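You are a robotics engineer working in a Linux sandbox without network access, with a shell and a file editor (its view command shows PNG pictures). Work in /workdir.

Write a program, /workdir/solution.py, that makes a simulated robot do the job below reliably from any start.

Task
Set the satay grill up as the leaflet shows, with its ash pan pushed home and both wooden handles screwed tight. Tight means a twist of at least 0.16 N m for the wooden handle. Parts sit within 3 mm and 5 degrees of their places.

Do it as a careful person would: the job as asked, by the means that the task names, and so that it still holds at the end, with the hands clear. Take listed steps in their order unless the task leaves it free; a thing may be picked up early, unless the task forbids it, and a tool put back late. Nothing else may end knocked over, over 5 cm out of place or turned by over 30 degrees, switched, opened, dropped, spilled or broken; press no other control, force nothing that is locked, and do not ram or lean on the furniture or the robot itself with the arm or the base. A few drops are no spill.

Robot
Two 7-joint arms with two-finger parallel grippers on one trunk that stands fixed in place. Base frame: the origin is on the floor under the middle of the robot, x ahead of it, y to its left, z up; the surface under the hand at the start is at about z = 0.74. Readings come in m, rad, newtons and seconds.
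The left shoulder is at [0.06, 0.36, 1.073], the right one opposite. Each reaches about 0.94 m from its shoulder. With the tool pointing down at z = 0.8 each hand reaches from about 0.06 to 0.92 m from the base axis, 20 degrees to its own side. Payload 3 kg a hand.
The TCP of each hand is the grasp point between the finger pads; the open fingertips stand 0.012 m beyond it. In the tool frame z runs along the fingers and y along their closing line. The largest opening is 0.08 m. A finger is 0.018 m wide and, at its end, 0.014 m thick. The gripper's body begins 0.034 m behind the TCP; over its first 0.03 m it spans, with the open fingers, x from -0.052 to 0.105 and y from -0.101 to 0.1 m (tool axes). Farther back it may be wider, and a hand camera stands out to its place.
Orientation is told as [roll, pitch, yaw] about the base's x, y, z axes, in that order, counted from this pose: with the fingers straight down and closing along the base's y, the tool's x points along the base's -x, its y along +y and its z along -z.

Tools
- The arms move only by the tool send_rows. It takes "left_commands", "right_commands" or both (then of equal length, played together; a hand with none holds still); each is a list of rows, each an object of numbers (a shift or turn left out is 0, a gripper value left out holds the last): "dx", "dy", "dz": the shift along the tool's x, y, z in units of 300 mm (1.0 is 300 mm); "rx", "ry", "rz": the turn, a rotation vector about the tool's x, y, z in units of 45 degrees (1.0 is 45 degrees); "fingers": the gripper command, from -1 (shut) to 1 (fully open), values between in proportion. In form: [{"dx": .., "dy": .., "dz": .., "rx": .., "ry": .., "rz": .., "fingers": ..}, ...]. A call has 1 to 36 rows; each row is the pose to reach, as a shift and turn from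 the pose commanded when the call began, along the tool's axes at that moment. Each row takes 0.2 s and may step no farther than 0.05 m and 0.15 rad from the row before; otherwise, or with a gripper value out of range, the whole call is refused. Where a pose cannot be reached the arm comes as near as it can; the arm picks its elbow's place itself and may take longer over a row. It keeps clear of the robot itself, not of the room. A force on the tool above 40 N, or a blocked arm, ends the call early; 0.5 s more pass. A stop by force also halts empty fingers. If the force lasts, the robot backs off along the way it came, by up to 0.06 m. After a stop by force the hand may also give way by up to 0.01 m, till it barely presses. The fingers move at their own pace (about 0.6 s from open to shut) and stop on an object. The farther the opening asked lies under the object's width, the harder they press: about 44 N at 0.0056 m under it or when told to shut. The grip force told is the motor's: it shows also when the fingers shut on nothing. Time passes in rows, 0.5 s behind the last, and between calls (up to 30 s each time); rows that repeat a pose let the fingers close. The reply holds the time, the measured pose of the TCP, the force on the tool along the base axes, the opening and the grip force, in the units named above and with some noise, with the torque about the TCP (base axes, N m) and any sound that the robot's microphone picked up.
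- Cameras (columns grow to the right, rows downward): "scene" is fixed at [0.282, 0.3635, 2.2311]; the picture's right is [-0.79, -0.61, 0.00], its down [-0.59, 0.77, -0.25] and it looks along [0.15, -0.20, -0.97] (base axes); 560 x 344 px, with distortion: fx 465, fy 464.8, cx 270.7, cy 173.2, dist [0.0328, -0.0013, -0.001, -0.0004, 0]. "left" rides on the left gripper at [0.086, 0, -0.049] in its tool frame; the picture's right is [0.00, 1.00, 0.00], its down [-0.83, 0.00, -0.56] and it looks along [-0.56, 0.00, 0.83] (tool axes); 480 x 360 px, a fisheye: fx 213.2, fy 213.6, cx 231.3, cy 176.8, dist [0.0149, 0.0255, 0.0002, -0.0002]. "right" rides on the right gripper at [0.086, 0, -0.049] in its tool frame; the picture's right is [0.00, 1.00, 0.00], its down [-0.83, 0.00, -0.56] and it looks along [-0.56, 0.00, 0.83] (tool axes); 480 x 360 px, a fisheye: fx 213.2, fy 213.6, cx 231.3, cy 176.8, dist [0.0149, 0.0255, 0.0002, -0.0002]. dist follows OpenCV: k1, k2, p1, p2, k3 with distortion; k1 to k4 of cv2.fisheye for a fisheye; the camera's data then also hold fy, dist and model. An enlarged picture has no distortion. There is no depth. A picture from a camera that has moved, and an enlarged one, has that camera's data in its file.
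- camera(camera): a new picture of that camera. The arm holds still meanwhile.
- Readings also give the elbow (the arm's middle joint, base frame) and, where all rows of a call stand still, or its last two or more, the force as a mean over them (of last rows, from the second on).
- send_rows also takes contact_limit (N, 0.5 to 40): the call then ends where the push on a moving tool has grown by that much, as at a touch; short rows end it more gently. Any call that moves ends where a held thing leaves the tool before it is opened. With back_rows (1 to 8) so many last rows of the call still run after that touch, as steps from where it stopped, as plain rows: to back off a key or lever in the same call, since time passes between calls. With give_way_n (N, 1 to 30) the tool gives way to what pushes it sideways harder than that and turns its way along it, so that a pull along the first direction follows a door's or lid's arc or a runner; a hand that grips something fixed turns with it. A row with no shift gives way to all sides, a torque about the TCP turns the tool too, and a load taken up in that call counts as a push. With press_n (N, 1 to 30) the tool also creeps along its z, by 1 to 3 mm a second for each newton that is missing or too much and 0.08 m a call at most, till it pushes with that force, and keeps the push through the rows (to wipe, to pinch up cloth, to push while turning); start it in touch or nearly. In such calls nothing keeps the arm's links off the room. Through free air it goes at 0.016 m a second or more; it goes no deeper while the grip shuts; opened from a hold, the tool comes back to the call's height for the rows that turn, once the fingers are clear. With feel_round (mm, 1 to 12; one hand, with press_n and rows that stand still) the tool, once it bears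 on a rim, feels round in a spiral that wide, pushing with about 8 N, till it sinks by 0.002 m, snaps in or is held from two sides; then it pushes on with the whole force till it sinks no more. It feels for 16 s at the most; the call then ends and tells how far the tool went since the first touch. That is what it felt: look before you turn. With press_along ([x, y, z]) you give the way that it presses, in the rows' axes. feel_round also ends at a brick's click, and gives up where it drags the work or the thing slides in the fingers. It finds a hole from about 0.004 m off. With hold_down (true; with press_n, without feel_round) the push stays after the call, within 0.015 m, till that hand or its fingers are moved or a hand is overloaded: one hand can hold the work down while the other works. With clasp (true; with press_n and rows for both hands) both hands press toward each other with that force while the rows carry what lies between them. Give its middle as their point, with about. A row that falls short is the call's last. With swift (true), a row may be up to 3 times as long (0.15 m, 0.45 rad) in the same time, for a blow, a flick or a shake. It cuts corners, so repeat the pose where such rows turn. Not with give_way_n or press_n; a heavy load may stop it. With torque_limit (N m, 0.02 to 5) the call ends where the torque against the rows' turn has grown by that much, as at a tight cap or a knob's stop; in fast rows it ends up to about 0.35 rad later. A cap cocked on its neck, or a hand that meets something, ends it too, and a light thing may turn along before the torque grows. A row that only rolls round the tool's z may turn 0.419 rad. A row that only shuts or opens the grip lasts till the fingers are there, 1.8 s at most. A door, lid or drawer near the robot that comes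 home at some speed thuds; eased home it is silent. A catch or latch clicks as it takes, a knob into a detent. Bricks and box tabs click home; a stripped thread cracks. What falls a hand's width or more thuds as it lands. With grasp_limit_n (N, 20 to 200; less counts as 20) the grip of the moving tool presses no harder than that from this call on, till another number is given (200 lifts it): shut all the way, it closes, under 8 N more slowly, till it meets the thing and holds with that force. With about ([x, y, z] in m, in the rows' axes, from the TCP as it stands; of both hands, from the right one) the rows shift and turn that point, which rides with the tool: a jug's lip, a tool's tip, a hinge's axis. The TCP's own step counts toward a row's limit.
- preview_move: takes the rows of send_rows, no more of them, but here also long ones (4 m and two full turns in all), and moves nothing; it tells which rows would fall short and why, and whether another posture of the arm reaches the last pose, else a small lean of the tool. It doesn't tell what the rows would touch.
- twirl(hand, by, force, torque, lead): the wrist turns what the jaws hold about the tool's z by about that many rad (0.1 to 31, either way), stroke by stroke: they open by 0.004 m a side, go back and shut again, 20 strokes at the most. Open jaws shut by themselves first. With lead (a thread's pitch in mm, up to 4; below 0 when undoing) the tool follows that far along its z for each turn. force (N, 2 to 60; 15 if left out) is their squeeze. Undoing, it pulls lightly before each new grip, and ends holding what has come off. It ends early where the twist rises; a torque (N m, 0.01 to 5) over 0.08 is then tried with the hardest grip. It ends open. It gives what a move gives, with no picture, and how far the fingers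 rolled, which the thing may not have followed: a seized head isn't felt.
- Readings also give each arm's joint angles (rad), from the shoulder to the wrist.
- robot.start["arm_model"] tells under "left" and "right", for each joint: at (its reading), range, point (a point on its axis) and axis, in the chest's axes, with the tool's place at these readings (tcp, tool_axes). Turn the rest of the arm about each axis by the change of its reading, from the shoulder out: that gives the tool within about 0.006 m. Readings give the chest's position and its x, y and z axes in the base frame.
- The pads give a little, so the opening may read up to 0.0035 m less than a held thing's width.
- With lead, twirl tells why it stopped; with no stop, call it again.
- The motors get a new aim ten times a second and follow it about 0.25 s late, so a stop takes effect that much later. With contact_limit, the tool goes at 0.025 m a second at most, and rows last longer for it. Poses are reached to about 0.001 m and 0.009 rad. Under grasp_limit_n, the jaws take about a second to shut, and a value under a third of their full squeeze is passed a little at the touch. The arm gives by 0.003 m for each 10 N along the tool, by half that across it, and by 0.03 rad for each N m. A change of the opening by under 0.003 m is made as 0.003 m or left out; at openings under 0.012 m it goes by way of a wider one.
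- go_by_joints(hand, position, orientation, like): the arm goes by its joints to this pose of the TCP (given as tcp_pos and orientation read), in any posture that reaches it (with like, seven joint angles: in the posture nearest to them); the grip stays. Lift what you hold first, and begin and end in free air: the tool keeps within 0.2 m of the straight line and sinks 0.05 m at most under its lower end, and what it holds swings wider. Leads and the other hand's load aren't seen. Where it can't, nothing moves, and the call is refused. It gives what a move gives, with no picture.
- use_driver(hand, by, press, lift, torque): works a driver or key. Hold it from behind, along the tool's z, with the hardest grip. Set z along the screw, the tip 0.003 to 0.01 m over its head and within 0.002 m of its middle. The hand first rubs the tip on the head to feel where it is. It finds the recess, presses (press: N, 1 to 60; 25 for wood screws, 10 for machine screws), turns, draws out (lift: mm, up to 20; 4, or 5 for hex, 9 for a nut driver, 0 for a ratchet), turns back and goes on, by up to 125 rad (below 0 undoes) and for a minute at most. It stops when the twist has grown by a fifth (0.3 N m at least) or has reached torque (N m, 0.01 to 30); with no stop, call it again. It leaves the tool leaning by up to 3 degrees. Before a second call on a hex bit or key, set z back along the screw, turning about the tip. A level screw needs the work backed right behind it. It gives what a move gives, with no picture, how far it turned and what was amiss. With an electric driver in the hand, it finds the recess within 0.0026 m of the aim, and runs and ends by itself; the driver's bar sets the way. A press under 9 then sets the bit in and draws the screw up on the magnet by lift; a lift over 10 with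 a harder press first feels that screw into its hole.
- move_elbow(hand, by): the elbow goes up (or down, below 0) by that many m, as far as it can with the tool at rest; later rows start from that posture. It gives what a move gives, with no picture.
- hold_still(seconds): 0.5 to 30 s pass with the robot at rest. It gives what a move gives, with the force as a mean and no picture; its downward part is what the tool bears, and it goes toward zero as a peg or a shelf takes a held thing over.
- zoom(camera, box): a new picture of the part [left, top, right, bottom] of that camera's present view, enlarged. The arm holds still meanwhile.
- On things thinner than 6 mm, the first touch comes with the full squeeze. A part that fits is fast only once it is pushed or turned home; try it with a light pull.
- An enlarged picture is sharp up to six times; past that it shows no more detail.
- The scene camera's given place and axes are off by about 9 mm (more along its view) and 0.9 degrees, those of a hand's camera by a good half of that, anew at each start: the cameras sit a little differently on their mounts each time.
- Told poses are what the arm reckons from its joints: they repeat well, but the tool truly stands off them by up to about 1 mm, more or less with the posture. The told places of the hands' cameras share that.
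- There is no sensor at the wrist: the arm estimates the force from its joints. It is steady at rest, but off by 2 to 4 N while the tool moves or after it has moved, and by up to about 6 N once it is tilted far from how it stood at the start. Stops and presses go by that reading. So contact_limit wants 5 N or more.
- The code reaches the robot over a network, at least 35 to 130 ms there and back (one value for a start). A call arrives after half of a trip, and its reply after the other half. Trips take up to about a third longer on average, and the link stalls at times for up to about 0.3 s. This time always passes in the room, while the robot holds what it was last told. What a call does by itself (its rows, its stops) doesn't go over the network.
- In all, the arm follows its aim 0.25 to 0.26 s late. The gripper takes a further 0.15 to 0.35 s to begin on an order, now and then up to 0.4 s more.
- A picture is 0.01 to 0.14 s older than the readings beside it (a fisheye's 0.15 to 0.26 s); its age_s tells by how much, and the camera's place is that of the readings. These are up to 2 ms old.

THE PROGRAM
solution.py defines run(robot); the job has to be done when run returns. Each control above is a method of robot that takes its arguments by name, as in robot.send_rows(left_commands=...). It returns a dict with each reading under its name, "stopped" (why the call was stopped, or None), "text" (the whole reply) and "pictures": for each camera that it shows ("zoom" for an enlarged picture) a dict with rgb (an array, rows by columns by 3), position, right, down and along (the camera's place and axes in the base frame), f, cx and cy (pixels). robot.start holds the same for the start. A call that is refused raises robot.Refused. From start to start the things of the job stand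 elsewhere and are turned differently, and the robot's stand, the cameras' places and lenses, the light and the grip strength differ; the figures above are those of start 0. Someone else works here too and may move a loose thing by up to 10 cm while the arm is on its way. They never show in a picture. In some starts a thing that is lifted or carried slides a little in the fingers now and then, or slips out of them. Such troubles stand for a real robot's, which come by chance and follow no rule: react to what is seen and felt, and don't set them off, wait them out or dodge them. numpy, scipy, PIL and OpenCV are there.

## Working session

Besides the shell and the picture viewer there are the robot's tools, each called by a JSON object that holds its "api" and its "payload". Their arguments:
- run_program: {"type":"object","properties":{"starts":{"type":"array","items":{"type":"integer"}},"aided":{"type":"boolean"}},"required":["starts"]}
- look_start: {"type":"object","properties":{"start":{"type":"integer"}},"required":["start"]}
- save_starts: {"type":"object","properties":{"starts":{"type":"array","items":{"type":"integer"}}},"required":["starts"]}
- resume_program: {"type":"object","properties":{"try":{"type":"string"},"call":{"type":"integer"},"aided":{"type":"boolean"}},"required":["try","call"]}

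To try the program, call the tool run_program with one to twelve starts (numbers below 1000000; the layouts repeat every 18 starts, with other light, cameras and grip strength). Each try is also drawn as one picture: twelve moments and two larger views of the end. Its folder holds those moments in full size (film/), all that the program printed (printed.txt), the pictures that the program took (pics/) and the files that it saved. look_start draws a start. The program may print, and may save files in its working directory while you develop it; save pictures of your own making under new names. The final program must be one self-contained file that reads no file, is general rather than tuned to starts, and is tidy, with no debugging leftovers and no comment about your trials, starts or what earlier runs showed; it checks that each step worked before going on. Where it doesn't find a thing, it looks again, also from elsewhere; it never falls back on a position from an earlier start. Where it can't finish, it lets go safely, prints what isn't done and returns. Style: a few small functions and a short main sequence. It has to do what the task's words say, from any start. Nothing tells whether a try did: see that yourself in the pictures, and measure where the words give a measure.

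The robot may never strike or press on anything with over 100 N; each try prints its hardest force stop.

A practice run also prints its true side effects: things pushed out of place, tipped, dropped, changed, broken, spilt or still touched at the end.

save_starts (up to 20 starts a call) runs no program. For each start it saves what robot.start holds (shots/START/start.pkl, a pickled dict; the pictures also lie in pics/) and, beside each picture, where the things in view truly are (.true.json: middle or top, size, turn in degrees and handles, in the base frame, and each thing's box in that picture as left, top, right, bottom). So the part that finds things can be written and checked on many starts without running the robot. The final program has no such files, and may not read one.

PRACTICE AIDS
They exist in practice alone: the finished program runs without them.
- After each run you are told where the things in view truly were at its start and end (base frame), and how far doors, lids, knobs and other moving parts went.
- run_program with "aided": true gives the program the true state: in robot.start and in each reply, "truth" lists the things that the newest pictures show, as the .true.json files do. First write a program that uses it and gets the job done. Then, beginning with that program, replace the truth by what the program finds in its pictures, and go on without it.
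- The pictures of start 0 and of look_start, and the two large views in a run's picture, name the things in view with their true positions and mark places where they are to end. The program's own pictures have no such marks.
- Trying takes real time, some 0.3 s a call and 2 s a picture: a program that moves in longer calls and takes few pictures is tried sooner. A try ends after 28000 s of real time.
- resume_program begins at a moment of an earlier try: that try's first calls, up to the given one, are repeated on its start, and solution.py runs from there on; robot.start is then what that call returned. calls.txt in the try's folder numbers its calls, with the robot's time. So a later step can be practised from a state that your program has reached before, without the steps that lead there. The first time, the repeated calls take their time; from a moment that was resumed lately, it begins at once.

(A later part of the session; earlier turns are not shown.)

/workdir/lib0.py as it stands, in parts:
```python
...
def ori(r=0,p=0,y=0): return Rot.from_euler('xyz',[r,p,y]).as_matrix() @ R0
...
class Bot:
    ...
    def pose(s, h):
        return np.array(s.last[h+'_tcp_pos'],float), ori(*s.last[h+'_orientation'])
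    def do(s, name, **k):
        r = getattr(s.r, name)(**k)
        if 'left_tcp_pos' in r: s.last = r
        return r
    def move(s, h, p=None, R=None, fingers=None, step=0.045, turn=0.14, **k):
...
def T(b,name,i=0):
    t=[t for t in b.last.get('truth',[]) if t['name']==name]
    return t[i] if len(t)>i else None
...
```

{"api": "run_program", "payload": {"starts": [8], "aided": true}}

```text
start 8: the program ran to its end; ended at 34 s after 31 calls; force stops 0; side effects: none; picture: runs/006_start8/film.png
truly, at the start (base frame, m): satay grill middle [0.73, 0.164, 0.798], turned 87.0 degrees; ash pan middle [0.507, 0.142, 0.752], turned -92.0 degrees; fire grate middle [0.634, 0.467, 0.757], turned 0.0 degrees; charcoal log middle [0.48, 0.313, 0.757], turned 120.0 degrees; skewer bar middle [0.642, -0.113, 0.749], turned 2.0 degrees; charcoal log middle [0.567, 0.341, 0.757], turned -95.0 degrees; skewer bar middle [0.77, -0.306, 0.749], turned 106.0 degrees; wind shield middle [0.715, 0.605, 0.788], turned -17.0 degrees; basting pot middle [0.562, -0.013, 0.764], turned 14.0 degrees; basting pot lid middle [0.496, -0.244, 0.755], turned -1.0 degrees; wooden handle middle [0.669, -0.202, 0.756], turned 149.0 degrees; wooden handle middle [0.582, -0.214, 0.756], turned 38.0 degrees; grill leaflet middle [0.979, 0.272, 0.873], turned -87.0 degrees
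truly, at the end (base frame, m): satay grill middle [0.774, 0.162, 0.798], turned 87.0 degrees; ash pan middle [0.507, 0.142, 0.752], turned -92.0 degrees; fire grate middle [0.634, 0.467, 0.757], turned 0.0 degrees; charcoal log middle [0.48, 0.313, 0.757], turned 120.0 degrees; skewer bar middle [0.642, -0.113, 0.749], turned 2.0 degrees; charcoal log middle [0.567, 0.341, 0.757], turned -95.0 degrees; skewer bar middle [0.77, -0.306, 0.749], turned 106.0 degrees; wind shield middle [0.715, 0.605, 0.788], turned -17.0 degrees; basting pot middle [0.562, -0.013, 0.764], turned 14.0 degrees; basting pot lid middle [0.496, -0.244, 0.755], turned -1.0 degrees; wooden handle middle [0.669, -0.202, 0.756], turned 149.0 degrees; wooden handle middle [0.582, -0.214, 0.756], turned 38.0 degrees; grill leaflet middle [0.979, 0.272, 0.873], turned -87.0 degrees
-> [ 0.5439 -0.1354  0.9539] err [-0.3 -0.4 -0.7] [-0.001 -0.003 -0.002] F [-1.1, 0.2, -1.0] stop None
left move -> [0.7507 0.1704 0.9401] err [-0.2 -0.5  0.1] [-0.    -0.002  0.004] F [-0.5, -0.8, 0.2] stop None
left move -> [0.7509 0.1704 0.8248] err [ 0.  -0.5 -0.2] [-0.    -0.003 -0.   ] F [0.1, -0.2, 1.2] stop None
  FT [-0.4, -1.0, 1.0] [0.07, -0.21, 0.04] 0.0281 0.0
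grip -1 0.003 21.9 None
  FT [2.4, -2.9, -0.7] [0.21, 0.0, 0.35] 0.003 21.8
left move -> [0.7506 0.1703 0.8256] err [-0.3 -0.6 -4.4] [-0.    -0.007  0.001] F [4.5, -4.3, -9.0] stop None
  FT [4.5, -4.2, -8.9] [0.17, -0.32, 0.35] 0.003 21.4
[{'name': 'satay grill', 'centre': [0.729, 0.164, 0.799], 'size': [0.424, 0.18, 0.117], 'yaw': 87.0, 'tilt': 0, 'foot_top_z': [0.74, 0.858]}]
left move -> [0.7509 0.1724 0.8384] err [ 0.   1.5 -1.6] [-0.004  0.    -0.005] F [-3.0, -0.3, -16.7] stop None
  FT [-2.8, 0.1, -16.3] [0.29, -0.59, 0.03] 0.0053 22.3
[{'name': 'satay grill', 'centre': [0.733, 0.166, 0.809], 'size': [0.424, 0.18, 0.117], 'yaw': 87.0, 'tilt': 8, 'foot_top_z': [0.739, 0.88]}]
left move -> [0.7511 0.1703 0.8698] err [ 0.2 -0.6  4.8] [0.005 0.005 0.004] F [-0.9, 1.0, -20.8] stop None
  FT [-0.8, 0.9, -20.5] [-0.24, -0.81, 0.01] 0.011 21.6
[{'name': 'satay grill', 'centre': [0.741, 0.164, 0.835], 'size': [0.424, 0.18, 0.117], 'yaw': 87.0, 'tilt': 24, 'foot_top_z': [0.744, 0.926]}]
left move -> [0.7639 0.1697 0.8527] err [13.  -1.2 27.7] [-0.003 -0.024 -0.   ] F [20.1, -3.0, 20.3] stop None
  FT [20.1, -3.0, 20.1] [0.29, -0.86, 0.31] 0.008 21.6
t: 29.3
left_tcp_pos: [0.7639, 0.1697, 0.8527]
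left_orientation: [-0.024, 0.002, 1.518]
left_contact_force: [20.1, -3.0, 20.1]
left_mean force: [20.05, -2.98, 20.12]
left_ft_torque: [0.29, -0.86, 0.31]
left_opening: 0.008
left_grip_force: 21.6
left_joint angles: [0.326, 0.805, -0.079, 1.443, 0.068, 0.873, 1.747]
left_elbow: [0.332, 0.275, 1.2329]
right_tcp_pos: [0.544, -0.1357, 0.9539]
right_orientation: [-0.002, -0.768, 1.088]
right_contact_force: [-1.5, 0.0, -0.3]
right_mean force: [-1.37, 0.07, -0.4]
right_ft_torque: [0.08, -0.51, -0.24]
right_opening: 0.0802
right_grip_force: 0.1
right_joint angles: [0.393, 0.042, 0.023, 2.442, 1.55, 0.443, -2.066]
right_elbow: [0.1477, -0.322, 1.3849]
chest position: [0.0001, -0.0002, 1.073]
chest axes: [[1.0, 0.0, -0.0001], [0.0, 1.0, 0.0001], [0.0001, -0.0001, 1.0]]
grip -0.3 0.0289 3.5 None
left move -> [0.736  0.1718 0.9075] err [-14.9   0.9 -32.5] [ 0.007  0.034 -0.007] F [-0.8, -1.4, -0.2] stop None
```

View /workdir/runs/006_start8/s0.png

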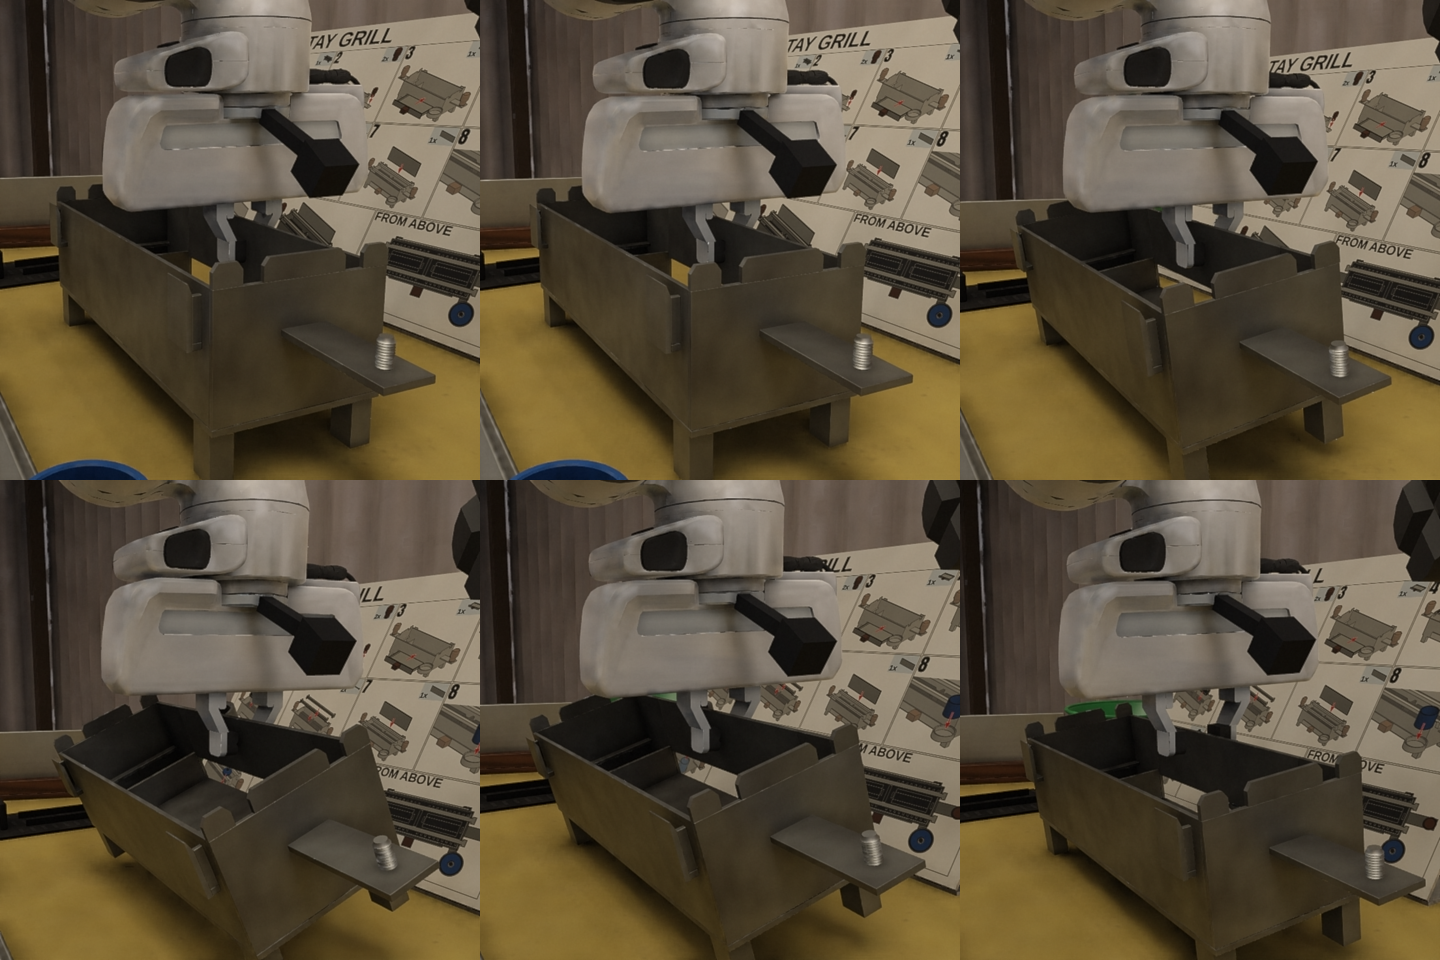

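```bash
cd /workdir; cat >> lib0.py <<'EOF'
def mk(p,R):
    M=np.eye(4); M[:3,:3]=R; M[:3,3]=p; return M
def row(C,M):
    D=np.linalg.inv(C)@M
    return dict(zip(['dx','dy','dz','rx','ry','rz'], map(float,np.r_[D[:3,3]/0.3, Rot.from_matrix(D[:3,:3]).as_rotvec()/(np.pi/4)])))
def flat(x,y,z,yaw): return mk([x,y,z],Rot.from_euler('z',yaw).as_matrix())
EOF
cat > body.py <<'EOF'
def run(robot):
    b=Bot(robot); ims=[]
    # accuracy of small corrections
    C=mk(*b.pose('right')); 
    for d in [[0.05,0,-0.05],[0.001,0,0],[0.001,0,0],[-0.001,0,0],[0,0.0005,0],[0,0.0005,0],[0,-0.001,0],[0,0,0.001],[0,0,0],[0,0.03,0],[0,-0.03,0]]:
        M=C.copy(); M[:3,3]+=d
        mid=C.copy(); mid[:3,3]+=np.array(d)/2
        r=b.do('send_rows',right_commands=[row(C,mid),row(C,M)]); C=M
        p,R=b.pose('right'); print(d,np.round((p-C[:3,3])*1000,1),np.round(Rot.from_matrix(R@C[:3,:3].T).as_rotvec(),3),r['right_contact_force'])
    M=mk([0.85,0.1,0.85],ori(0,0,1.5))
    r=b.do('preview_move',right_commands=[row(C,M)]); print(r)
    M=mk([0.6,-0.1,0.85],ori(0,0,2.5))
    r=b.do('preview_move',right_commands=[row(C,M)]); print(r['text'])
    M=mk([0.6,-0.1,0.85],ori(0,0,-2.5))
    r=b.do('preview_move',right_commands=[row(C,M)]); print(r['text'])
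    g=T(b,'satay grill') or [t for t in robot.start['truth'] if t['name']=='satay grill'][0]
    yaw=np.radians(g['yaw']); X=np.array([np.cos(yaw),np.sin(yaw),0]); Y=np.array([-X[1],X[0],0])
    c=np.array(g['centre'])+0.0295*Y; c[2]=0.74
    G=flat(*c,yaw); H={}
    for h,s in (('left',1),('right',-1)):
        P=c+s*0.1385*X-0.003*Y
        b.move(h,P+[0,0,0.2],ori(0,0,yaw-np.pi/2),fingers=-0.4)
        b.move(h,P+[0,0,0.1],ori(0,0,yaw-np.pi/2),step=0.02)
    r=b.do('send_rows',left_commands=[{'fingers':-1}],right_commands=[{'fingers':-1}]); print(r['left_opening'],r['right_opening'],r['left_grip_force'],r['right_grip_force'])
    Cm={h:mk(*b.pose(h)) for h in ('left','right')}
    H={h:np.linalg.inv(G)@Cm[h] for h in Cm}
    cur=np.r_[c,yaw]
    def carry(to,n):
        nonlocal cur
        rows={h+'_commands':[row(Cm[h],flat(*(cur+(to-cur)*i/n))@H[h]) for i in range(1,n+1)] for h in H}
        r=b.do('send_rows',**rows); cur=to
        for h in H:
            Cm[h]=flat(*to)@H[h]; print(h,np.round((b.pose(h)[0]-Cm[h][:3,3])*1000,1),r[h+'_contact_force'],r[h+'_ft_torque'],r[h+'_opening'],r['stopped'],r[h+'_joint angles'])
        r=b.do('camera',camera='scene'); print([(t['centre'],t['yaw'],t['tilt']) for t in r['truth'] if t['name']=='satay grill'])
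    s=cur.copy()
    carry(s+[0,0,0.07,0],14)
    carry(s+[-0.08,-0.08,0.07,0],12)
    carry(s+[-0.08,-0.08,0.07,-0.8],20)
    carry(s+[-0.08,-0.08,0.07,-1.57],20)
    carry(s+[-0.08,-0.08,0.07,-0.65],20)
    carry(s+[0,0.06,0.07,-0.65],16)
    carry(s+[0,0.06,0.0,-0.65],20)
    r=b.do('send_rows',left_commands=[{'fingers':-.4}],right_commands=[{'fingers':-.4}])
    for h in H: b.move(h,b.pose(h)[0]+[0,0,0.1])
    b.do('camera',camera='scene')
EOF
cat lib0.py body.py > solution.py
```

```text
(no output)
```

{"api": "run_program", "payload": {"starts": [8], "aided": true}}

```text
start 8: the program ran to its end; ended at 54 s after 37 calls; force stops 0; side effects: none; picture: runs/007_start8/film.png
truly, at the start (base frame, m): satay grill middle [0.73, 0.164, 0.798], turned 87.0 degrees; ash pan middle [0.507, 0.142, 0.752], turned -92.0 degrees; fire grate middle [0.634, 0.467, 0.757], turned 0.0 degrees; charcoal log middle [0.48, 0.313, 0.757], turned 120.0 degrees; skewer bar middle [0.642, -0.113, 0.749], turned 2.0 degrees; charcoal log middle [0.567, 0.341, 0.757], turned -95.0 degrees; skewer bar middle [0.77, -0.306, 0.749], turned 106.0 degrees; wind shield middle [0.715, 0.605, 0.788], turned -17.0 degrees; basting pot middle [0.562, -0.013, 0.764], turned 14.0 degrees; basting pot lid middle [0.496, -0.244, 0.755], turned -1.0 degrees; wooden handle middle [0.669, -0.202, 0.756], turned 149.0 degrees; wooden handle middle [0.582, -0.214, 0.756], turned 38.0 degrees; grill leaflet middle [0.979, 0.272, 0.873], turned -87.0 degrees
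truly, at the end (base frame, m): satay grill middle [0.724, 0.207, 0.798], turned 50.0 degrees; ash pan middle [0.507, 0.142, 0.752], turned -92.0 degrees; fire grate middle [0.634, 0.467, 0.757], turned 0.0 degrees; charcoal log middle [0.48, 0.313, 0.757], turned 120.0 degrees; skewer bar middle [0.642, -0.113, 0.749], turned 2.0 degrees; charcoal log middle [0.567, 0.341, 0.757], turned -95.0 degrees; skewer bar middle [0.77, -0.306, 0.749], turned 106.0 degrees; wind shield middle [0.715, 0.605, 0.788], turned -17.0 degrees; basting pot middle [0.562, -0.013, 0.764], turned 14.0 degrees; basting pot lid middle [0.496, -0.244, 0.755], turned -1.0 degrees; wooden handle middle [0.669, -0.202, 0.756], turned 149.0 degrees; wooden handle middle [0.582, -0.214, 0.756], turned 38.0 degrees; grill leaflet middle [0.979, 0.272, 0.873], turned -87.0 degrees; slotted block middle [0.715, 0.605, 0.753], turned -107.0 degrees; marinade basin middle [0.97, 0.62, 0.781], turned -90.0 degrees
.3032 0.8391] err [ 0.2 -0.5 -0.9] [ 0.002 -0.002 -0.001] F [-2.0, 0.4, 1.5] stop None
right move -> [0.6965 0.0266 0.9397] err [ 0.2 -0.5 -0.3] [-0.002 -0.002  0.004] F [-1.0, -0.1, 0.1] stop None
right move -> [0.696  0.0272 0.84  ] err [-0.3  0.1  0. ] [-0.002  0.004 -0.006] F [-0.5, 0.1, 0.2] stop None
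0.003 0.003 21.8 22.1
left [ 0.   0.2 -0.8] [0.9, 2.8, -10.8] [0.06, -0.16, -0.01] 0.003 None [0.054, 0.499, 0.035, 1.803, -0.026, 0.838, 0.051]
right [-0.5  0.2 -1.1] [-1.7, -2.1, -9.7] [-0.09, -0.06, 0.13] 0.003 None [0.466, 0.792, 0.113, 1.306, -0.091, 1.051, 0.642]
[([0.729, 0.164, 0.868], 87.0, 0)]
left [-0.2  0.4 -0. ] [0.1, 3.7, -10.7] [0.12, -0.15, 0.06] 0.003 None [0.161, 0.326, 0.075, 2.08, -0.038, 0.733, 0.209]
right [-0.4  0.7 -0.1] [-1.8, -2.5, -8.4] [0.13, -0.11, 0.35] 0.003 None [0.394, 0.452, 0.119, 1.881, -0.07, 0.812, 0.6]
[([0.649, 0.084, 0.868], 87.0, 0)]
left [ 0.2  0.5 -0. ] [1.1, 4.7, -10.0] [0.03, -0.25, -0.18] 0.003 None [0.105, 0.621, 0.197, 1.613, -0.145, 0.92, -0.499]
right [-0.4  1.3 -0.4] [-4.2, -1.4, -8.7] [-0.28, -0.48, 0.08] 0.003 None [0.611, 0.305, 0.047, 2.114, -0.023, 0.723, 1.527]
[([0.64, 0.064, 0.868], 41.0, 0)]
left [-0.1 -1.   0.4] [1.7, 2.8, -10.2] [-0.05, -0.15, -0.45] 0.003 None [0.042, 0.906, 0.531, 1.218, -0.454, 1.127, -1.035]
right [ 0.9  1.6 -0.4] [-3.5, -3.0, -8.3] [0.08, -0.35, -0.16] 0.003 None [1.613, 0.593, -0.866, 1.93, 0.588, 0.881, 2.073]
[([0.619, 0.056, 0.868], -4.0, 0)]
left [-0.2  0.6  0.2] [1.5, 0.7, -9.7] [0.43, -0.45, 0.1] 0.003 None [-0.086, 0.593, 0.391, 1.705, -0.278, 0.888, -0.283]
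right [-0.4  0.9 -0.6] [-2.5, -0.9, -8.7] [0.02, 0.08, 0.14] 0.003 None [1.374, 0.436, -0.778, 2.084, 0.443, 0.787, 1.023]
[([0.643, 0.067, 0.868], 50.0, 0)]
left [ 0.2 -0.1 -0.9] [-0.1, 1.4, -9.4] [0.21, -0.58, -0.01] 0.003 None [-0.201, 0.773, 0.328, 1.382, -0.264, 1.019, -0.527]
right [ 0.2  0.3 -1.6] [-2.6, -2.7, -8.4] [0.21, 0.18, 0.27] 0.003 None [1.148, 0.841, -0.609, 1.375, 0.515, 1.08, 1.157]
[([0.723, 0.207, 0.867], 50.0, 0)]
left [0.8 0.3 0.5] [2.8, 2.8, -7.5] [0.22, -0.29, -0.04] 0.003 None [-0.204, 0.885, 0.326, 1.377, -0.312, 0.925, -0.504]
right [0.6 0.8 0.6] [-3.6, -3.7, -6.1] [0.04, 0.08, 0.41] 0.003 None [1.134, 0.951, -0.585, 1.37, 0.578, 0.993, 1.129]
[([0.724, 0.207, 0.799], 50.0, 0)]
left move -> [0.7925 0.3283 0.939 ] err [-0.3  0.3  0. ] [ 0.    -0.     0.001] F [-0.4, 0.8, 0.6] stop None
right move -> [0.6139 0.1185 0.9404] err [ 0.1 -0.5  0.4] [0. 0. 0.] F [-0.4, 0.4, 0.0] stop None
```

```bash
cd /workdir; head -c 3500 runs/007_start8/printed.txt
```

```text
[0.05, 0, -0.05] [ 0.3 -0.6 -0.2] [-0.     0.002 -0.002] [-0.7, 0.4, 0.3]
[0.001, 0, 0] [-0.3 -0.4 -0.3] [0. 0. 0.] [-1.0, 0.1, 0.2]
[0.001, 0, 0] [-0.  -0.7 -0.2] [0. 0. 0.] [-1.2, -0.3, -0.1]
[-0.001, 0, 0] [-0.6 -0.3  0.1] [0. 0. 0.] [-0.7, 0.0, -0.3]
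[0, 0.0005, 0] [-0.5 -0.8  0. ] [0. 0. 0.] [-0.8, -0.2, -0.3]
[0, 0.0005, 0] [-0.1  0.2 -0.3] [0. 0. 0.] [-0.6, 0.0, -0.4]
[0, -0.001, 0] [-0.3 -0.4 -0.2] [0. 0. 0.] [-0.5, 0.2, -0.5]
[0, 0, 0.001] [-0.4 -0.5 -0.2] [0. 0. 0.] [-0.6, 0.0, -0.2]
[0, 0, 0] [-0.4 -0.5 -0.3] [0. 0. 0.] [-0.6, 0.0, -0.2]
[0, 0.03, 0] [-0.1 -0.6 -0.8] [-0.002  0.002  0.   ] [-0.8, -0.1, -0.8]
[0, -0.03, 0] [-0.1 -0.4  0. ] [ 0.     0.    -0.002] [-0.6, 0.4, 0.0]
{'stopped': None, 'text': 'right hand would fall short: row 1 (row 1: the arm is stretched; short by 0.148 m and 0.541 rad; no clear posture reaches the last pose from here)', 'right hand would fall short': 'row 1 (row 1: the arm is stretched; short by 0.148 m and 0.541 rad; no clear posture reaches the last pose from here)', 'truth': [{'name': 'satay grill', 'centre': [0.73, 0.164, 0.798], 'size': [0.424, 0.18, 0.117], 'yaw': 87.0, 'tilt': 0, 'foot_top_z': [0.74, 0.857]}, {'name': 'ash pan', 'centre': [0.507, 0.142, 0.752], 'size': [0.196, 0.123, 0.024], 'yaw': -92.0, 'tilt': 0, 'foot_top_z': [0.74, 0.764]}, {'name': 'fire grate', 'centre': [0.634, 0.467, 0.757], 'size': [0.268, 0.093, 0.034], 'yaw': 0.0, 'tilt': 0, 'foot_top_z': [0.74, 0.774]}, {'name': 'charcoal log', 'centre': [0.48, 0.313, 0.757], 'size': [0.1, 0.039, 0.034], 'yaw': 120.0, 'tilt': 0, 'foot_top_z': [0.74, 0.774]}, {'name': 'skewer bar', 'centre': [0.642, -0.113, 0.749], 'size': [0.306, 0.018, 0.018], 'yaw': 2.0, 'tilt': 0, 'foot_top_z': [0.74, 0.758]}, {'name': 'charcoal log', 'centre': [0.567, 0.341, 0.757], 'size': [0.1, 0.039, 0.034], 'yaw': -95.0, 'tilt': 0, 'foot_top_z': [0.74, 0.774]}, {'name': 'skewer bar', 'centre': [0.77, -0.306, 0.749], 'size': [0.306, 0.018, 0.018], 'yaw': 106.0, 'tilt': 0, 'foot_top_z': [0.74, 0.758]}, {'name': 'wind shield', 'centre': [0.715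, 0.605, 0.788], 'size': [0.25, 0.004, 0.08], 'yaw': -17.0, 'tilt': 0, 'foot_top_z': [0.748, 0.828]}, {'name': 'basting pot', 'centre': [0.562, -0.013, 0.764], 'size': [0.052, 0.052, 0.048], 'yaw': 14.0, 'tilt': 0, 'foot_top_z': [0.74, 0.788]}, {'name': 'basting pot lid', 'centre': [0.496, -0.244, 0.755], 'size': [0.053, 0.053, 0.03], 'yaw': -1.0, 'tilt': 0, 'foot_top_z': [0.74, 0.77]}, {'name': 'wooden handle', 'centre': [0.669, -0.202, 0.756], 'size': [0.032, 0.032, 0.053], 'yaw': 149.0, 'tilt': 90, 'foot_top_z': [0.74, 0.772]}, {'name': 'wooden handle', 'centre': [0.582, -0.214, 0.756], 'size': [0.032, 0.032, 0.053], 'yaw': 38.0, 'tilt': 90, 'foot_top_z': [0.74, 0.772]}, {'name': 'grill leaflet', 'centre': [0.979, 0.272, 0.873], 'size': [0.42, 0.193, 0.265], 'yaw': -87.0, 'tilt': 0, 'foot_top_z': [0.74, 1.005]}], 'pictures': {}}
every row is in reach
right hand would fall short: row 1 (row 1: joint 7 at its end (1 is at the shoulder); short by 0.012 m and 0.122 rad; another posture of the arm reaches the last pose)
left move -> [0.711  0.3035 0.9409] err [ 0.2 -0.2  0.9] [ 0.003 -0.    -0.001] F [-2.0, 0.9, 1.0] stop None
left move -> [0.711  0.3032 0.8391] err [ 0.2 -0.5 -0.9] [ 0.002 -0.002 -0.001] F [-2.0, 0.4, 1.5] stop None
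right move -> [0.6965 0.0266 0.9397] err [ 0.2 -0.5 -0.3] [-0.002 -0.002  0.004] F [-1.0, -0.1, 0.1] stop None
right move -> [0.696  0.0272 0.84  ] err [-0.3  0.1  0. ] [-0.002  0.004 -0.
```

```bash
cd /workdir; cat > lib1.py <<'EOF'
import pickle
import numpy as np, cv2
from PIL import Image
from scipy.spatial.transform import Rotation as Rot
DOWN = np.diag([-1., 1., -1., 1.])
inv=np.linalg.inv
def shift(x=0.,y=0.,z=0.):
    M=np.eye(4); M[:3,3]=x,y,z; return M
def turn(x=0.,y=0.,z=0.):
    M=np.eye(4); M[:3,:3]=Rot.from_rotvec([x,y,z]).as_matrix(); return M
def flat(x,y,z,yaw): return shift(x,y,z)@turn(z=yaw)
def rotvec(M): return Rot.from_matrix(M[:3,:3]).as_rotvec()
SH={'left':np.array([0.06,0.36,1.073]),'right':np.array([0.06,-0.36,1.073])}
def unpack(h,M):
    z=-M[:3,2]; ax=np.cross([0,0,1.],z); s=np.linalg.norm(ax)
    sw=ax/(s+1e-12)*np.arctan2(s,z[2]); Rz=turn(*-sw)@M@DOWN
    yaw=np.arctan2(Rz[1,0],Rz[0,0]); d=M[:3,3]-SH[h]
    mid=np.arctan2(d[1],d[0])+(-0.785 if h=='left' else 0.785)
    return np.r_[M[:3,3],sw[:2],(yaw-mid+np.pi)%(2*np.pi)-np.pi+mid]
def pack(v): return shift(*v[:3])@turn(v[3],v[4],0)@turn(z=v[5])@DOWN
def row(C,M):
    D=inv(C)@M
    return dict(zip(['dx','dy','dz','rx','ry','rz'], map(float,np.r_[D[:3,3]/0.3, rotvec(D)/(np.pi/4)])))
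class Arm:
    def __init__(s,robot,h):
        s.robot,s.h,s.r=robot,h,robot.start; s.cmd=s.pose
    @property
    def pose(s):
        M=shift(*s.r[s.h+'_tcp_pos']); M[:3,:3]=Rot.from_euler('xyz',s.r[s.h+'_orientation']).as_matrix(); return M@DOWN
    def get(s,k): return s.r[s.h+'_'+k]
    def rows(s,poses,fingers=None,**k):
        for i in range(0,len(poses),36):
            rows=[row(s.cmd,M) for M in poses[i:i+36]]
            if fingers is not None:
                for r in rows: r['fingers']=fingers
            s.r=s.robot.send_rows(**{s.h+'_commands':rows},**k)
            s.cmd=poses[i:i+36][-1]
            E=inv(s.cmd)@s.pose
            far=np.linalg.norm(E[:3,3])>0.004 and np.linalg.norm(s.get('contact_force'))<8
            print(s.h,'->',np.round(s.pose[:3,3],4),'err',np.round((s.pose-s.cmd)[:3,3]*1000,1),np.round(rotvec(E),3),'F',s.get('contact_force'),'o',s.get('opening'),s.r['stopped'] or '')
            if s.r['stopped'] or far or k.keys()-{'contact_limit','grasp_limit_n'}:
                s.cmd=s.pose
                if s.r['stopped'] or far: return False
        return True
    def move(s,*targets,step=0.045,fingers=None,**k):
        poses=[];a=unpack(s.h,s.cmd)
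        for M in targets:
            b=unpack(s.h,M); n=int(np.ceil(max(np.linalg.norm(b[:3]-a[:3])/step,(np.linalg.norm(b[3:5]-a[3:5])+abs(b[5]-a[5]))/0.14,0.5)))
            poses+=[pack(a+(b-a)*i/n) for i in range(1,n+1)]; a=b
        return s.rows(poses,fingers,**k)
    def grip(s,w,**k):
        s.r=s.robot.send_rows(**{s.h+'_commands':[{'fingers':float(np.clip(w/0.04-1,-1,1))}]},**k)
        print(s.h,'grip',w,s.get('opening'),s.get('grip_force'),s.r['stopped'] or ''); return s.get('opening')
    def wait(s,t=1):
        s.r=s.robot.hold_still(seconds=t); print('  FT',s.get('contact_force'),s.get('ft_torque'),s.get('opening'))
    def look(s,eye,target,yaw=None):
        eye=np.array(eye,float); a=np.array(target,float)-eye; a/=np.linalg.norm(a)
        if yaw is None: yaw=np.arctan2(a[1],a[0])
        right=np.array([-np.sin(yaw),np.cos(yaw),0]); right-=a*(a@right); right/=np.linalg.norm(right)
        C=shift(*eye); C[:3,:3]=np.c_[right,np.cross(a,right),a]
        return s.move(C@inv(CAM))
    def snap(s):
        r=s.robot.camera(camera=s.h); s.pic=r['pictures'][s.h]; s.truth=r.get('truth'); return s.pic
    def zoom(s,P,half):
        pic=s.snap(); P=np.array(P,float); u,v=project(pic,P)[0]; half=max(14,half/np.linalg.norm(P-pic['position'])*pic['f'])
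        box=[max(0,int(u-half)),max(0,int(v-half)),min(479,int(u+half)),min(359,int(v+half))]
        z=s.robot.zoom(camera=s.h,box=box)['pictures']['zoom']; z['tool']=s.pose; z['hand']=s.h; z['opening']=s.get('opening'); return z
CAM=shift(0.086,0,-0.049); CAM[:3,:3]=Rot.from_matrix(np.c_[[0,1,0],[-0.827,0,-0.5622],[-0.5622,0,0.827]]).as_matrix()
def project(pic, P):
    P=np.atleast_2d(P)-pic['position']
    x,y,z=P@pic['right'],P@pic['down'],P@pic['along']
    if pic.get('model')=='fisheye':
        r=np.hypot(x,y)+1e-12; t=np.arctan2(r,z); k=pic['dist']
        td=t*(1+k[0]*t**2+k[1]*t**4+k[2]*t**6+k[3]*t**8)
        u,v=x/r*td,y/r*td
    else: u,v=x/z,y/z
    return np.c_[u*pic['f']+pic['cx'], v*pic.get('fy',pic['f'])+pic['cy']]
def sheet(ims,name,cols=3,rot=True):
    ims=[i['rgb'] if isinstance(i,dict) else i for i in ims]
    ims=[i[::-1,::-1] if rot else i for i in ims]
    ims=[np.pad(i,((0,480-i.shape[0]),(0,0),(0,0))) for i in ims]
    while len(ims)%cols: ims.append(np.zeros_like(ims[0]))
    Image.fromarray(np.vstack([np.hstack(ims[i:i+cols]) for i in range(0,len(ims),cols)])).save(name)
def save(name,obj): pickle.dump(obj,open(name,'wb'))
def things(truth,name): return [t for t in truth if t['name']==name]
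def tpose(t,z=0.74): return flat(t['centre'][0],t['centre'][1],z,np.radians(t['yaw']))
def brief(truth,name): print('   TRUE',[(t['centre'],t['yaw'],t['tilt']) for t in things(truth,name)])
EOF
cat > body.py <<'EOF'
def run(robot):
    L,R=Arm(robot,'left'),Arm(robot,'right'); tr=robot.start['truth']; ims=[]
    L.look([0.55,0.22,1.0],[0.55,-0.2,1.0])
    for yaw,w in ((0,0.08),(np.pi/2,0.08),(np.pi/2,0.03)):
        R.move(flat(0.55,-0.2,0.95,yaw)@DOWN); R.grip(w)
        z=L.zoom([0.55,-0.2,1.08],0.17); z['other']=R.pose; ims.append(z)
        z=L.zoom([0.55,-0.2,0.97],0.07); z['other']=R.pose; ims.append(z)
    sheet(ims[::2]+ims[1::2],'s0.png')
    own=[]
    for w in (0.08,0.04,0.0):
        R.grip(w); own.append(R.zoom(R.pose[:3,3],0.06))
    save('hand.pkl',ims+own)
    L.look([0.55,0.12,0.93],[0.58,-0.2,0.8])
    B=tpose(min(things(tr,'skewer bar'),key=lambda t:-t['centre'][1]))
    for off in (-0.04,-0.08,-0.135):
        G=B@shift(off,0,0.016)@DOWN
        R.move(shift(z=0.1)@G,fingers=-0.35); R.move(G,step=0.02); R.wait(0.5); R.grip(0)
        R.move(shift(z=0.02)@G,step=0.005); R.wait(2); own.append(L.zoom(B[:3,3],0.17)); brief(L.truth,'skewer bar')
        R.move(shift(z=0.06)@G,step=0.02); R.wait(3); L.snap(); brief(L.truth,'skewer bar')
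        R.move(G,step=0.01,contact_limit=8); R.grip(0.026); R.move(shift(z=0.1)@G)
    sheet(own,'s1.png')
EOF
cat lib1.py body.py > solution.py
```

```text
(no output)
```

{"api": "run_program", "payload": {"starts": [6], "aided": true}}

```text
start 6: the program ran to its end; ended at 82 s after 71 calls; force stops 0; side effects: none; picture: runs/008_start6/film.png
truly, at the start (base frame, m): satay grill middle [0.682, 0.049, 0.798], turned -95.0 degrees; ash pan middle [0.484, 0.035, 0.752], turned -92.0 degrees; fire grate middle [0.615, 0.366, 0.757], turned 2.0 degrees; charcoal log middle [0.438, 0.235, 0.757], turned -92.0 degrees; skewer bar middle [0.585, -0.215, 0.749], turned 0.0 degrees; charcoal log middle [0.519, 0.231, 0.757], turned -66.0 degrees; skewer bar middle [0.607, -0.281, 0.749], turned -174.0 degrees; wind shield middle [0.521, 0.493, 0.788], turned 24.0 degrees; basting pot middle [0.517, -0.114, 0.764], turned -81.0 degrees; basting pot lid middle [0.45, -0.438, 0.755], turned -51.0 degrees; wooden handle middle [0.568, -0.375, 0.756], turned -77.0 degrees; wooden handle middle [0.629, -0.431, 0.756], turned 109.0 degrees; grill leaflet middle [0.933, 0.038, 0.873], turned -90.0 degrees
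truly, at the end (base frame, m): satay grill middle [0.682, 0.049, 0.798], turned -95.0 degrees; ash pan middle [0.484, 0.035, 0.752], turned -92.0 degrees; fire grate middle [0.615, 0.366, 0.757], turned 2.0 degrees; charcoal log middle [0.438, 0.235, 0.757], turned -92.0 degrees; skewer bar middle [0.585, -0.216, 0.749], turned 0.0 degrees; charcoal log middle [0.519, 0.231, 0.757], turned -66.0 degrees; skewer bar middle [0.607, -0.281, 0.749], turned -174.0 degrees; wind shield middle [0.521, 0.493, 0.788], turned 24.0 degrees; basting pot middle [0.517, -0.114, 0.764], turned -81.0 degrees; basting pot lid middle [0.45, -0.438, 0.755], turned -51.0 degrees; wooden handle middle [0.568, -0.375, 0.756], turned -77.0 degrees; wooden handle middle [0.629, -0.431, 0.756], turned 109.0 degrees; grill leaflet middle [0.933, 0.038, 0.873], turned -90.0 degrees
, -174.0, 0)]
right -> [ 0.5453 -0.2148  0.8162] err [0.3 0.2 0.2] [ 0.002 -0.002 -0.003] F [0.8, 0.8, -2.3] o 0.0099 
  FT [0.6, 0.7, -2.4] [0.12, 0.0, -0.03] 0.0099
   TRUE [([0.585, -0.215, 0.809], 0.0, 0), ([0.607, -0.281, 0.749], -174.0, 0)]
right -> [ 0.5452 -0.2154  0.7564] err [ 0.2 -0.4  0.4] [ 0.002 -0.002 -0.003] F [0.8, 0.4, 2.0] o 0.0099 
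right grip 0.026 0.0258 0.0 
right -> [ 0.5447 -0.215   0.8552] err [-0.3  0.  -0.8] [ 0.002 -0.002 -0.002] F [0.9, -0.4, 1.4] o 0.0258 
right -> [ 0.5047 -0.2156  0.8556] err [-0.3 -0.6 -0.4] [ 0.002 -0.003 -0.003] F [2.8, 0.4, 1.2] o 0.0258 
right -> [ 0.5057 -0.2149  0.7555] err [ 0.7  0.1 -0.5] [ 0.002 -0.    -0.003] F [2.2, 0.7, 1.8] o 0.0258 
  FT [1.7, -0.1, 1.3] [0.13, 0.1, -0.02] 0.0258
right grip 0 0.0099 28.8 
right -> [ 0.5049 -0.2148  0.7761] err [-0.1  0.2  0.1] [ 0.002  0.004 -0.002] F [0.8, 0.7, -1.6] o 0.0099 
  FT [0.8, 0.6, -1.9] [-0.05, 0.08, 0.0] 0.0099
   TRUE [([0.585, -0.215, 0.769], 0.0, 0), ([0.607, -0.281, 0.749], -174.0, 0)]
right -> [ 0.5053 -0.2149  0.8158] err [ 0.3  0.1 -0.2] [ 0.002  0.004 -0.004] F [2.0, 2.9, -2.4] o 0.0099 
  FT [1.8, 3.0, -2.3] [-0.17, 0.18, -0.05] 0.0099
   TRUE [([0.585, -0.215, 0.809], 0.0, 0), ([0.607, -0.281, 0.749], -174.0, 0)]
right -> [ 0.5055 -0.2153  0.7558] err [ 0.5 -0.3 -0.2] [ 0.002 -0.    -0.003] F [1.5, 0.8, -0.2] o 0.0099 
right grip 0.026 0.0258 0.1 
right -> [ 0.505  -0.2155  0.8562] err [ 0.  -0.5  0.2] [ 0.002 -0.    -0.003] F [0.9, -0.7, 0.2] o 0.0258 
right -> [ 0.4504 -0.2153  0.8558] err [ 0.4 -0.3 -0.2] [ 0.002 -0.002 -0.003] F [2.5, 1.3, 0.8] o 0.0258 
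right -> [ 0.4505 -0.215   0.7561] err [0.5 0.  0.1] [ 0.002 -0.    -0.003] F [1.3, 2.0, 2.4] o 0.0258 
  FT [0.6, 2.2, 2.1] [-0.22, 0.02, 0.07] 0.0258
right grip 0 0.0179 28.7 
right -> [ 0.4503 -0.2156  0.7759] err [ 0.3 -0.6 -0.1] [ 0.002  0.002 -0.003] F [0.7, 1.6, -1.4] o 0.0179 
  FT [0.7, 1.6, -1.2] [-0.04, 0.04, -0.04] 0.0179
   TRUE [([0.585, -0.216, 0.759], 0.0, 4), ([0.607, -0.281, 0.749], -174.0, 0)]
right -> [ 0.4499 -0.2158  0.8158] err [-0.1 -0.8 -0.2] [ 0.002 -0.    -0.003] F [0.8, 1.1, 0.6] o 0.0179 
  FT [0.6, 1.1, 0.7] [0.05, 0.06, -0.05] 0.0179
   TRUE [([0.581, -0.217, 0.78], 0.0, 12), ([0.607, -0.281, 0.749], -174.0, 0)]
right -> [ 0.4505 -0.2157  0.7562] err [ 0.5 -0.7  0.2] [ 0.002 -0.002 -0.003] F [-0.1, 0.3, 1.2] o 0.0179 
right grip 0.026 0.0258 0.0 
right -> [ 0.4496 -0.2155  0.8561] err [-0.4 -0.5  0.1] [-0.    -0.003 -0.003] F [0.7, 0.8, 2.0] o 0.0258
```

```bash
cd /workdir; grep -E "TRUE|FT|grip" runs/008_start6/printed.txt
```

```text
right grip 0.08 0.0802 0.0 
right grip 0.08 0.0802 0.1 
right grip 0.03 0.0296 0.0 
right grip 0.08 0.0802 0.0 
right grip 0.04 0.0399 0.1 
right grip 0.0 0.0 22.7 
  FT [1.3, -0.2, 2.1] [0.19, 0.06, 0.08] 0.0258
right grip 0 0.0099 28.9 
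  FT [0.6, 0.4, -1.4] [0.08, 0.11, 0.05] 0.0099
   TRUE [([0.585, -0.216, 0.769], 0.0, 0), ([0.607, -0.281, 0.749], -174.0, 0)]
  FT [0.6, 0.7, -2.4] [0.12, 0.0, -0.03] 0.0099
   TRUE [([0.585, -0.215, 0.809], 0.0, 0), ([0.607, -0.281, 0.749], -174.0, 0)]
right grip 0.026 0.0258 0.0 
  FT [1.7, -0.1, 1.3] [0.13, 0.1, -0.02] 0.0258
right grip 0 0.0099 28.8 
  FT [0.8, 0.6, -1.9] [-0.05, 0.08, 0.0] 0.0099
   TRUE [([0.585, -0.215, 0.769], 0.0, 0), ([0.607, -0.281, 0.749], -174.0, 0)]
  FT [1.8, 3.0, -2.3] [-0.17, 0.18, -0.05] 0.0099
   TRUE [([0.585, -0.215, 0.809], 0.0, 0), ([0.607, -0.281, 0.749], -174.0, 0)]
right grip 0.026 0.0258 0.1 
  FT [0.6, 2.2, 2.1] [-0.22, 0.02, 0.07] 0.0258
right grip 0 0.0179 28.7 
  FT [0.7, 1.6, -1.2] [-0.04, 0.04, -0.04] 0.0179
   TRUE [([0.585, -0.216, 0.759], 0.0, 4), ([0.607, -0.281, 0.749], -174.0, 0)]
  FT [0.6, 1.1, 0.7] [0.05, 0.06, -0.05] 0.0179
   TRUE [([0.581, -0.217, 0.78], 0.0, 12), ([0.607, -0.281, 0.749], -174.0, 0)]
right grip 0.026 0.0258 0.0 
```

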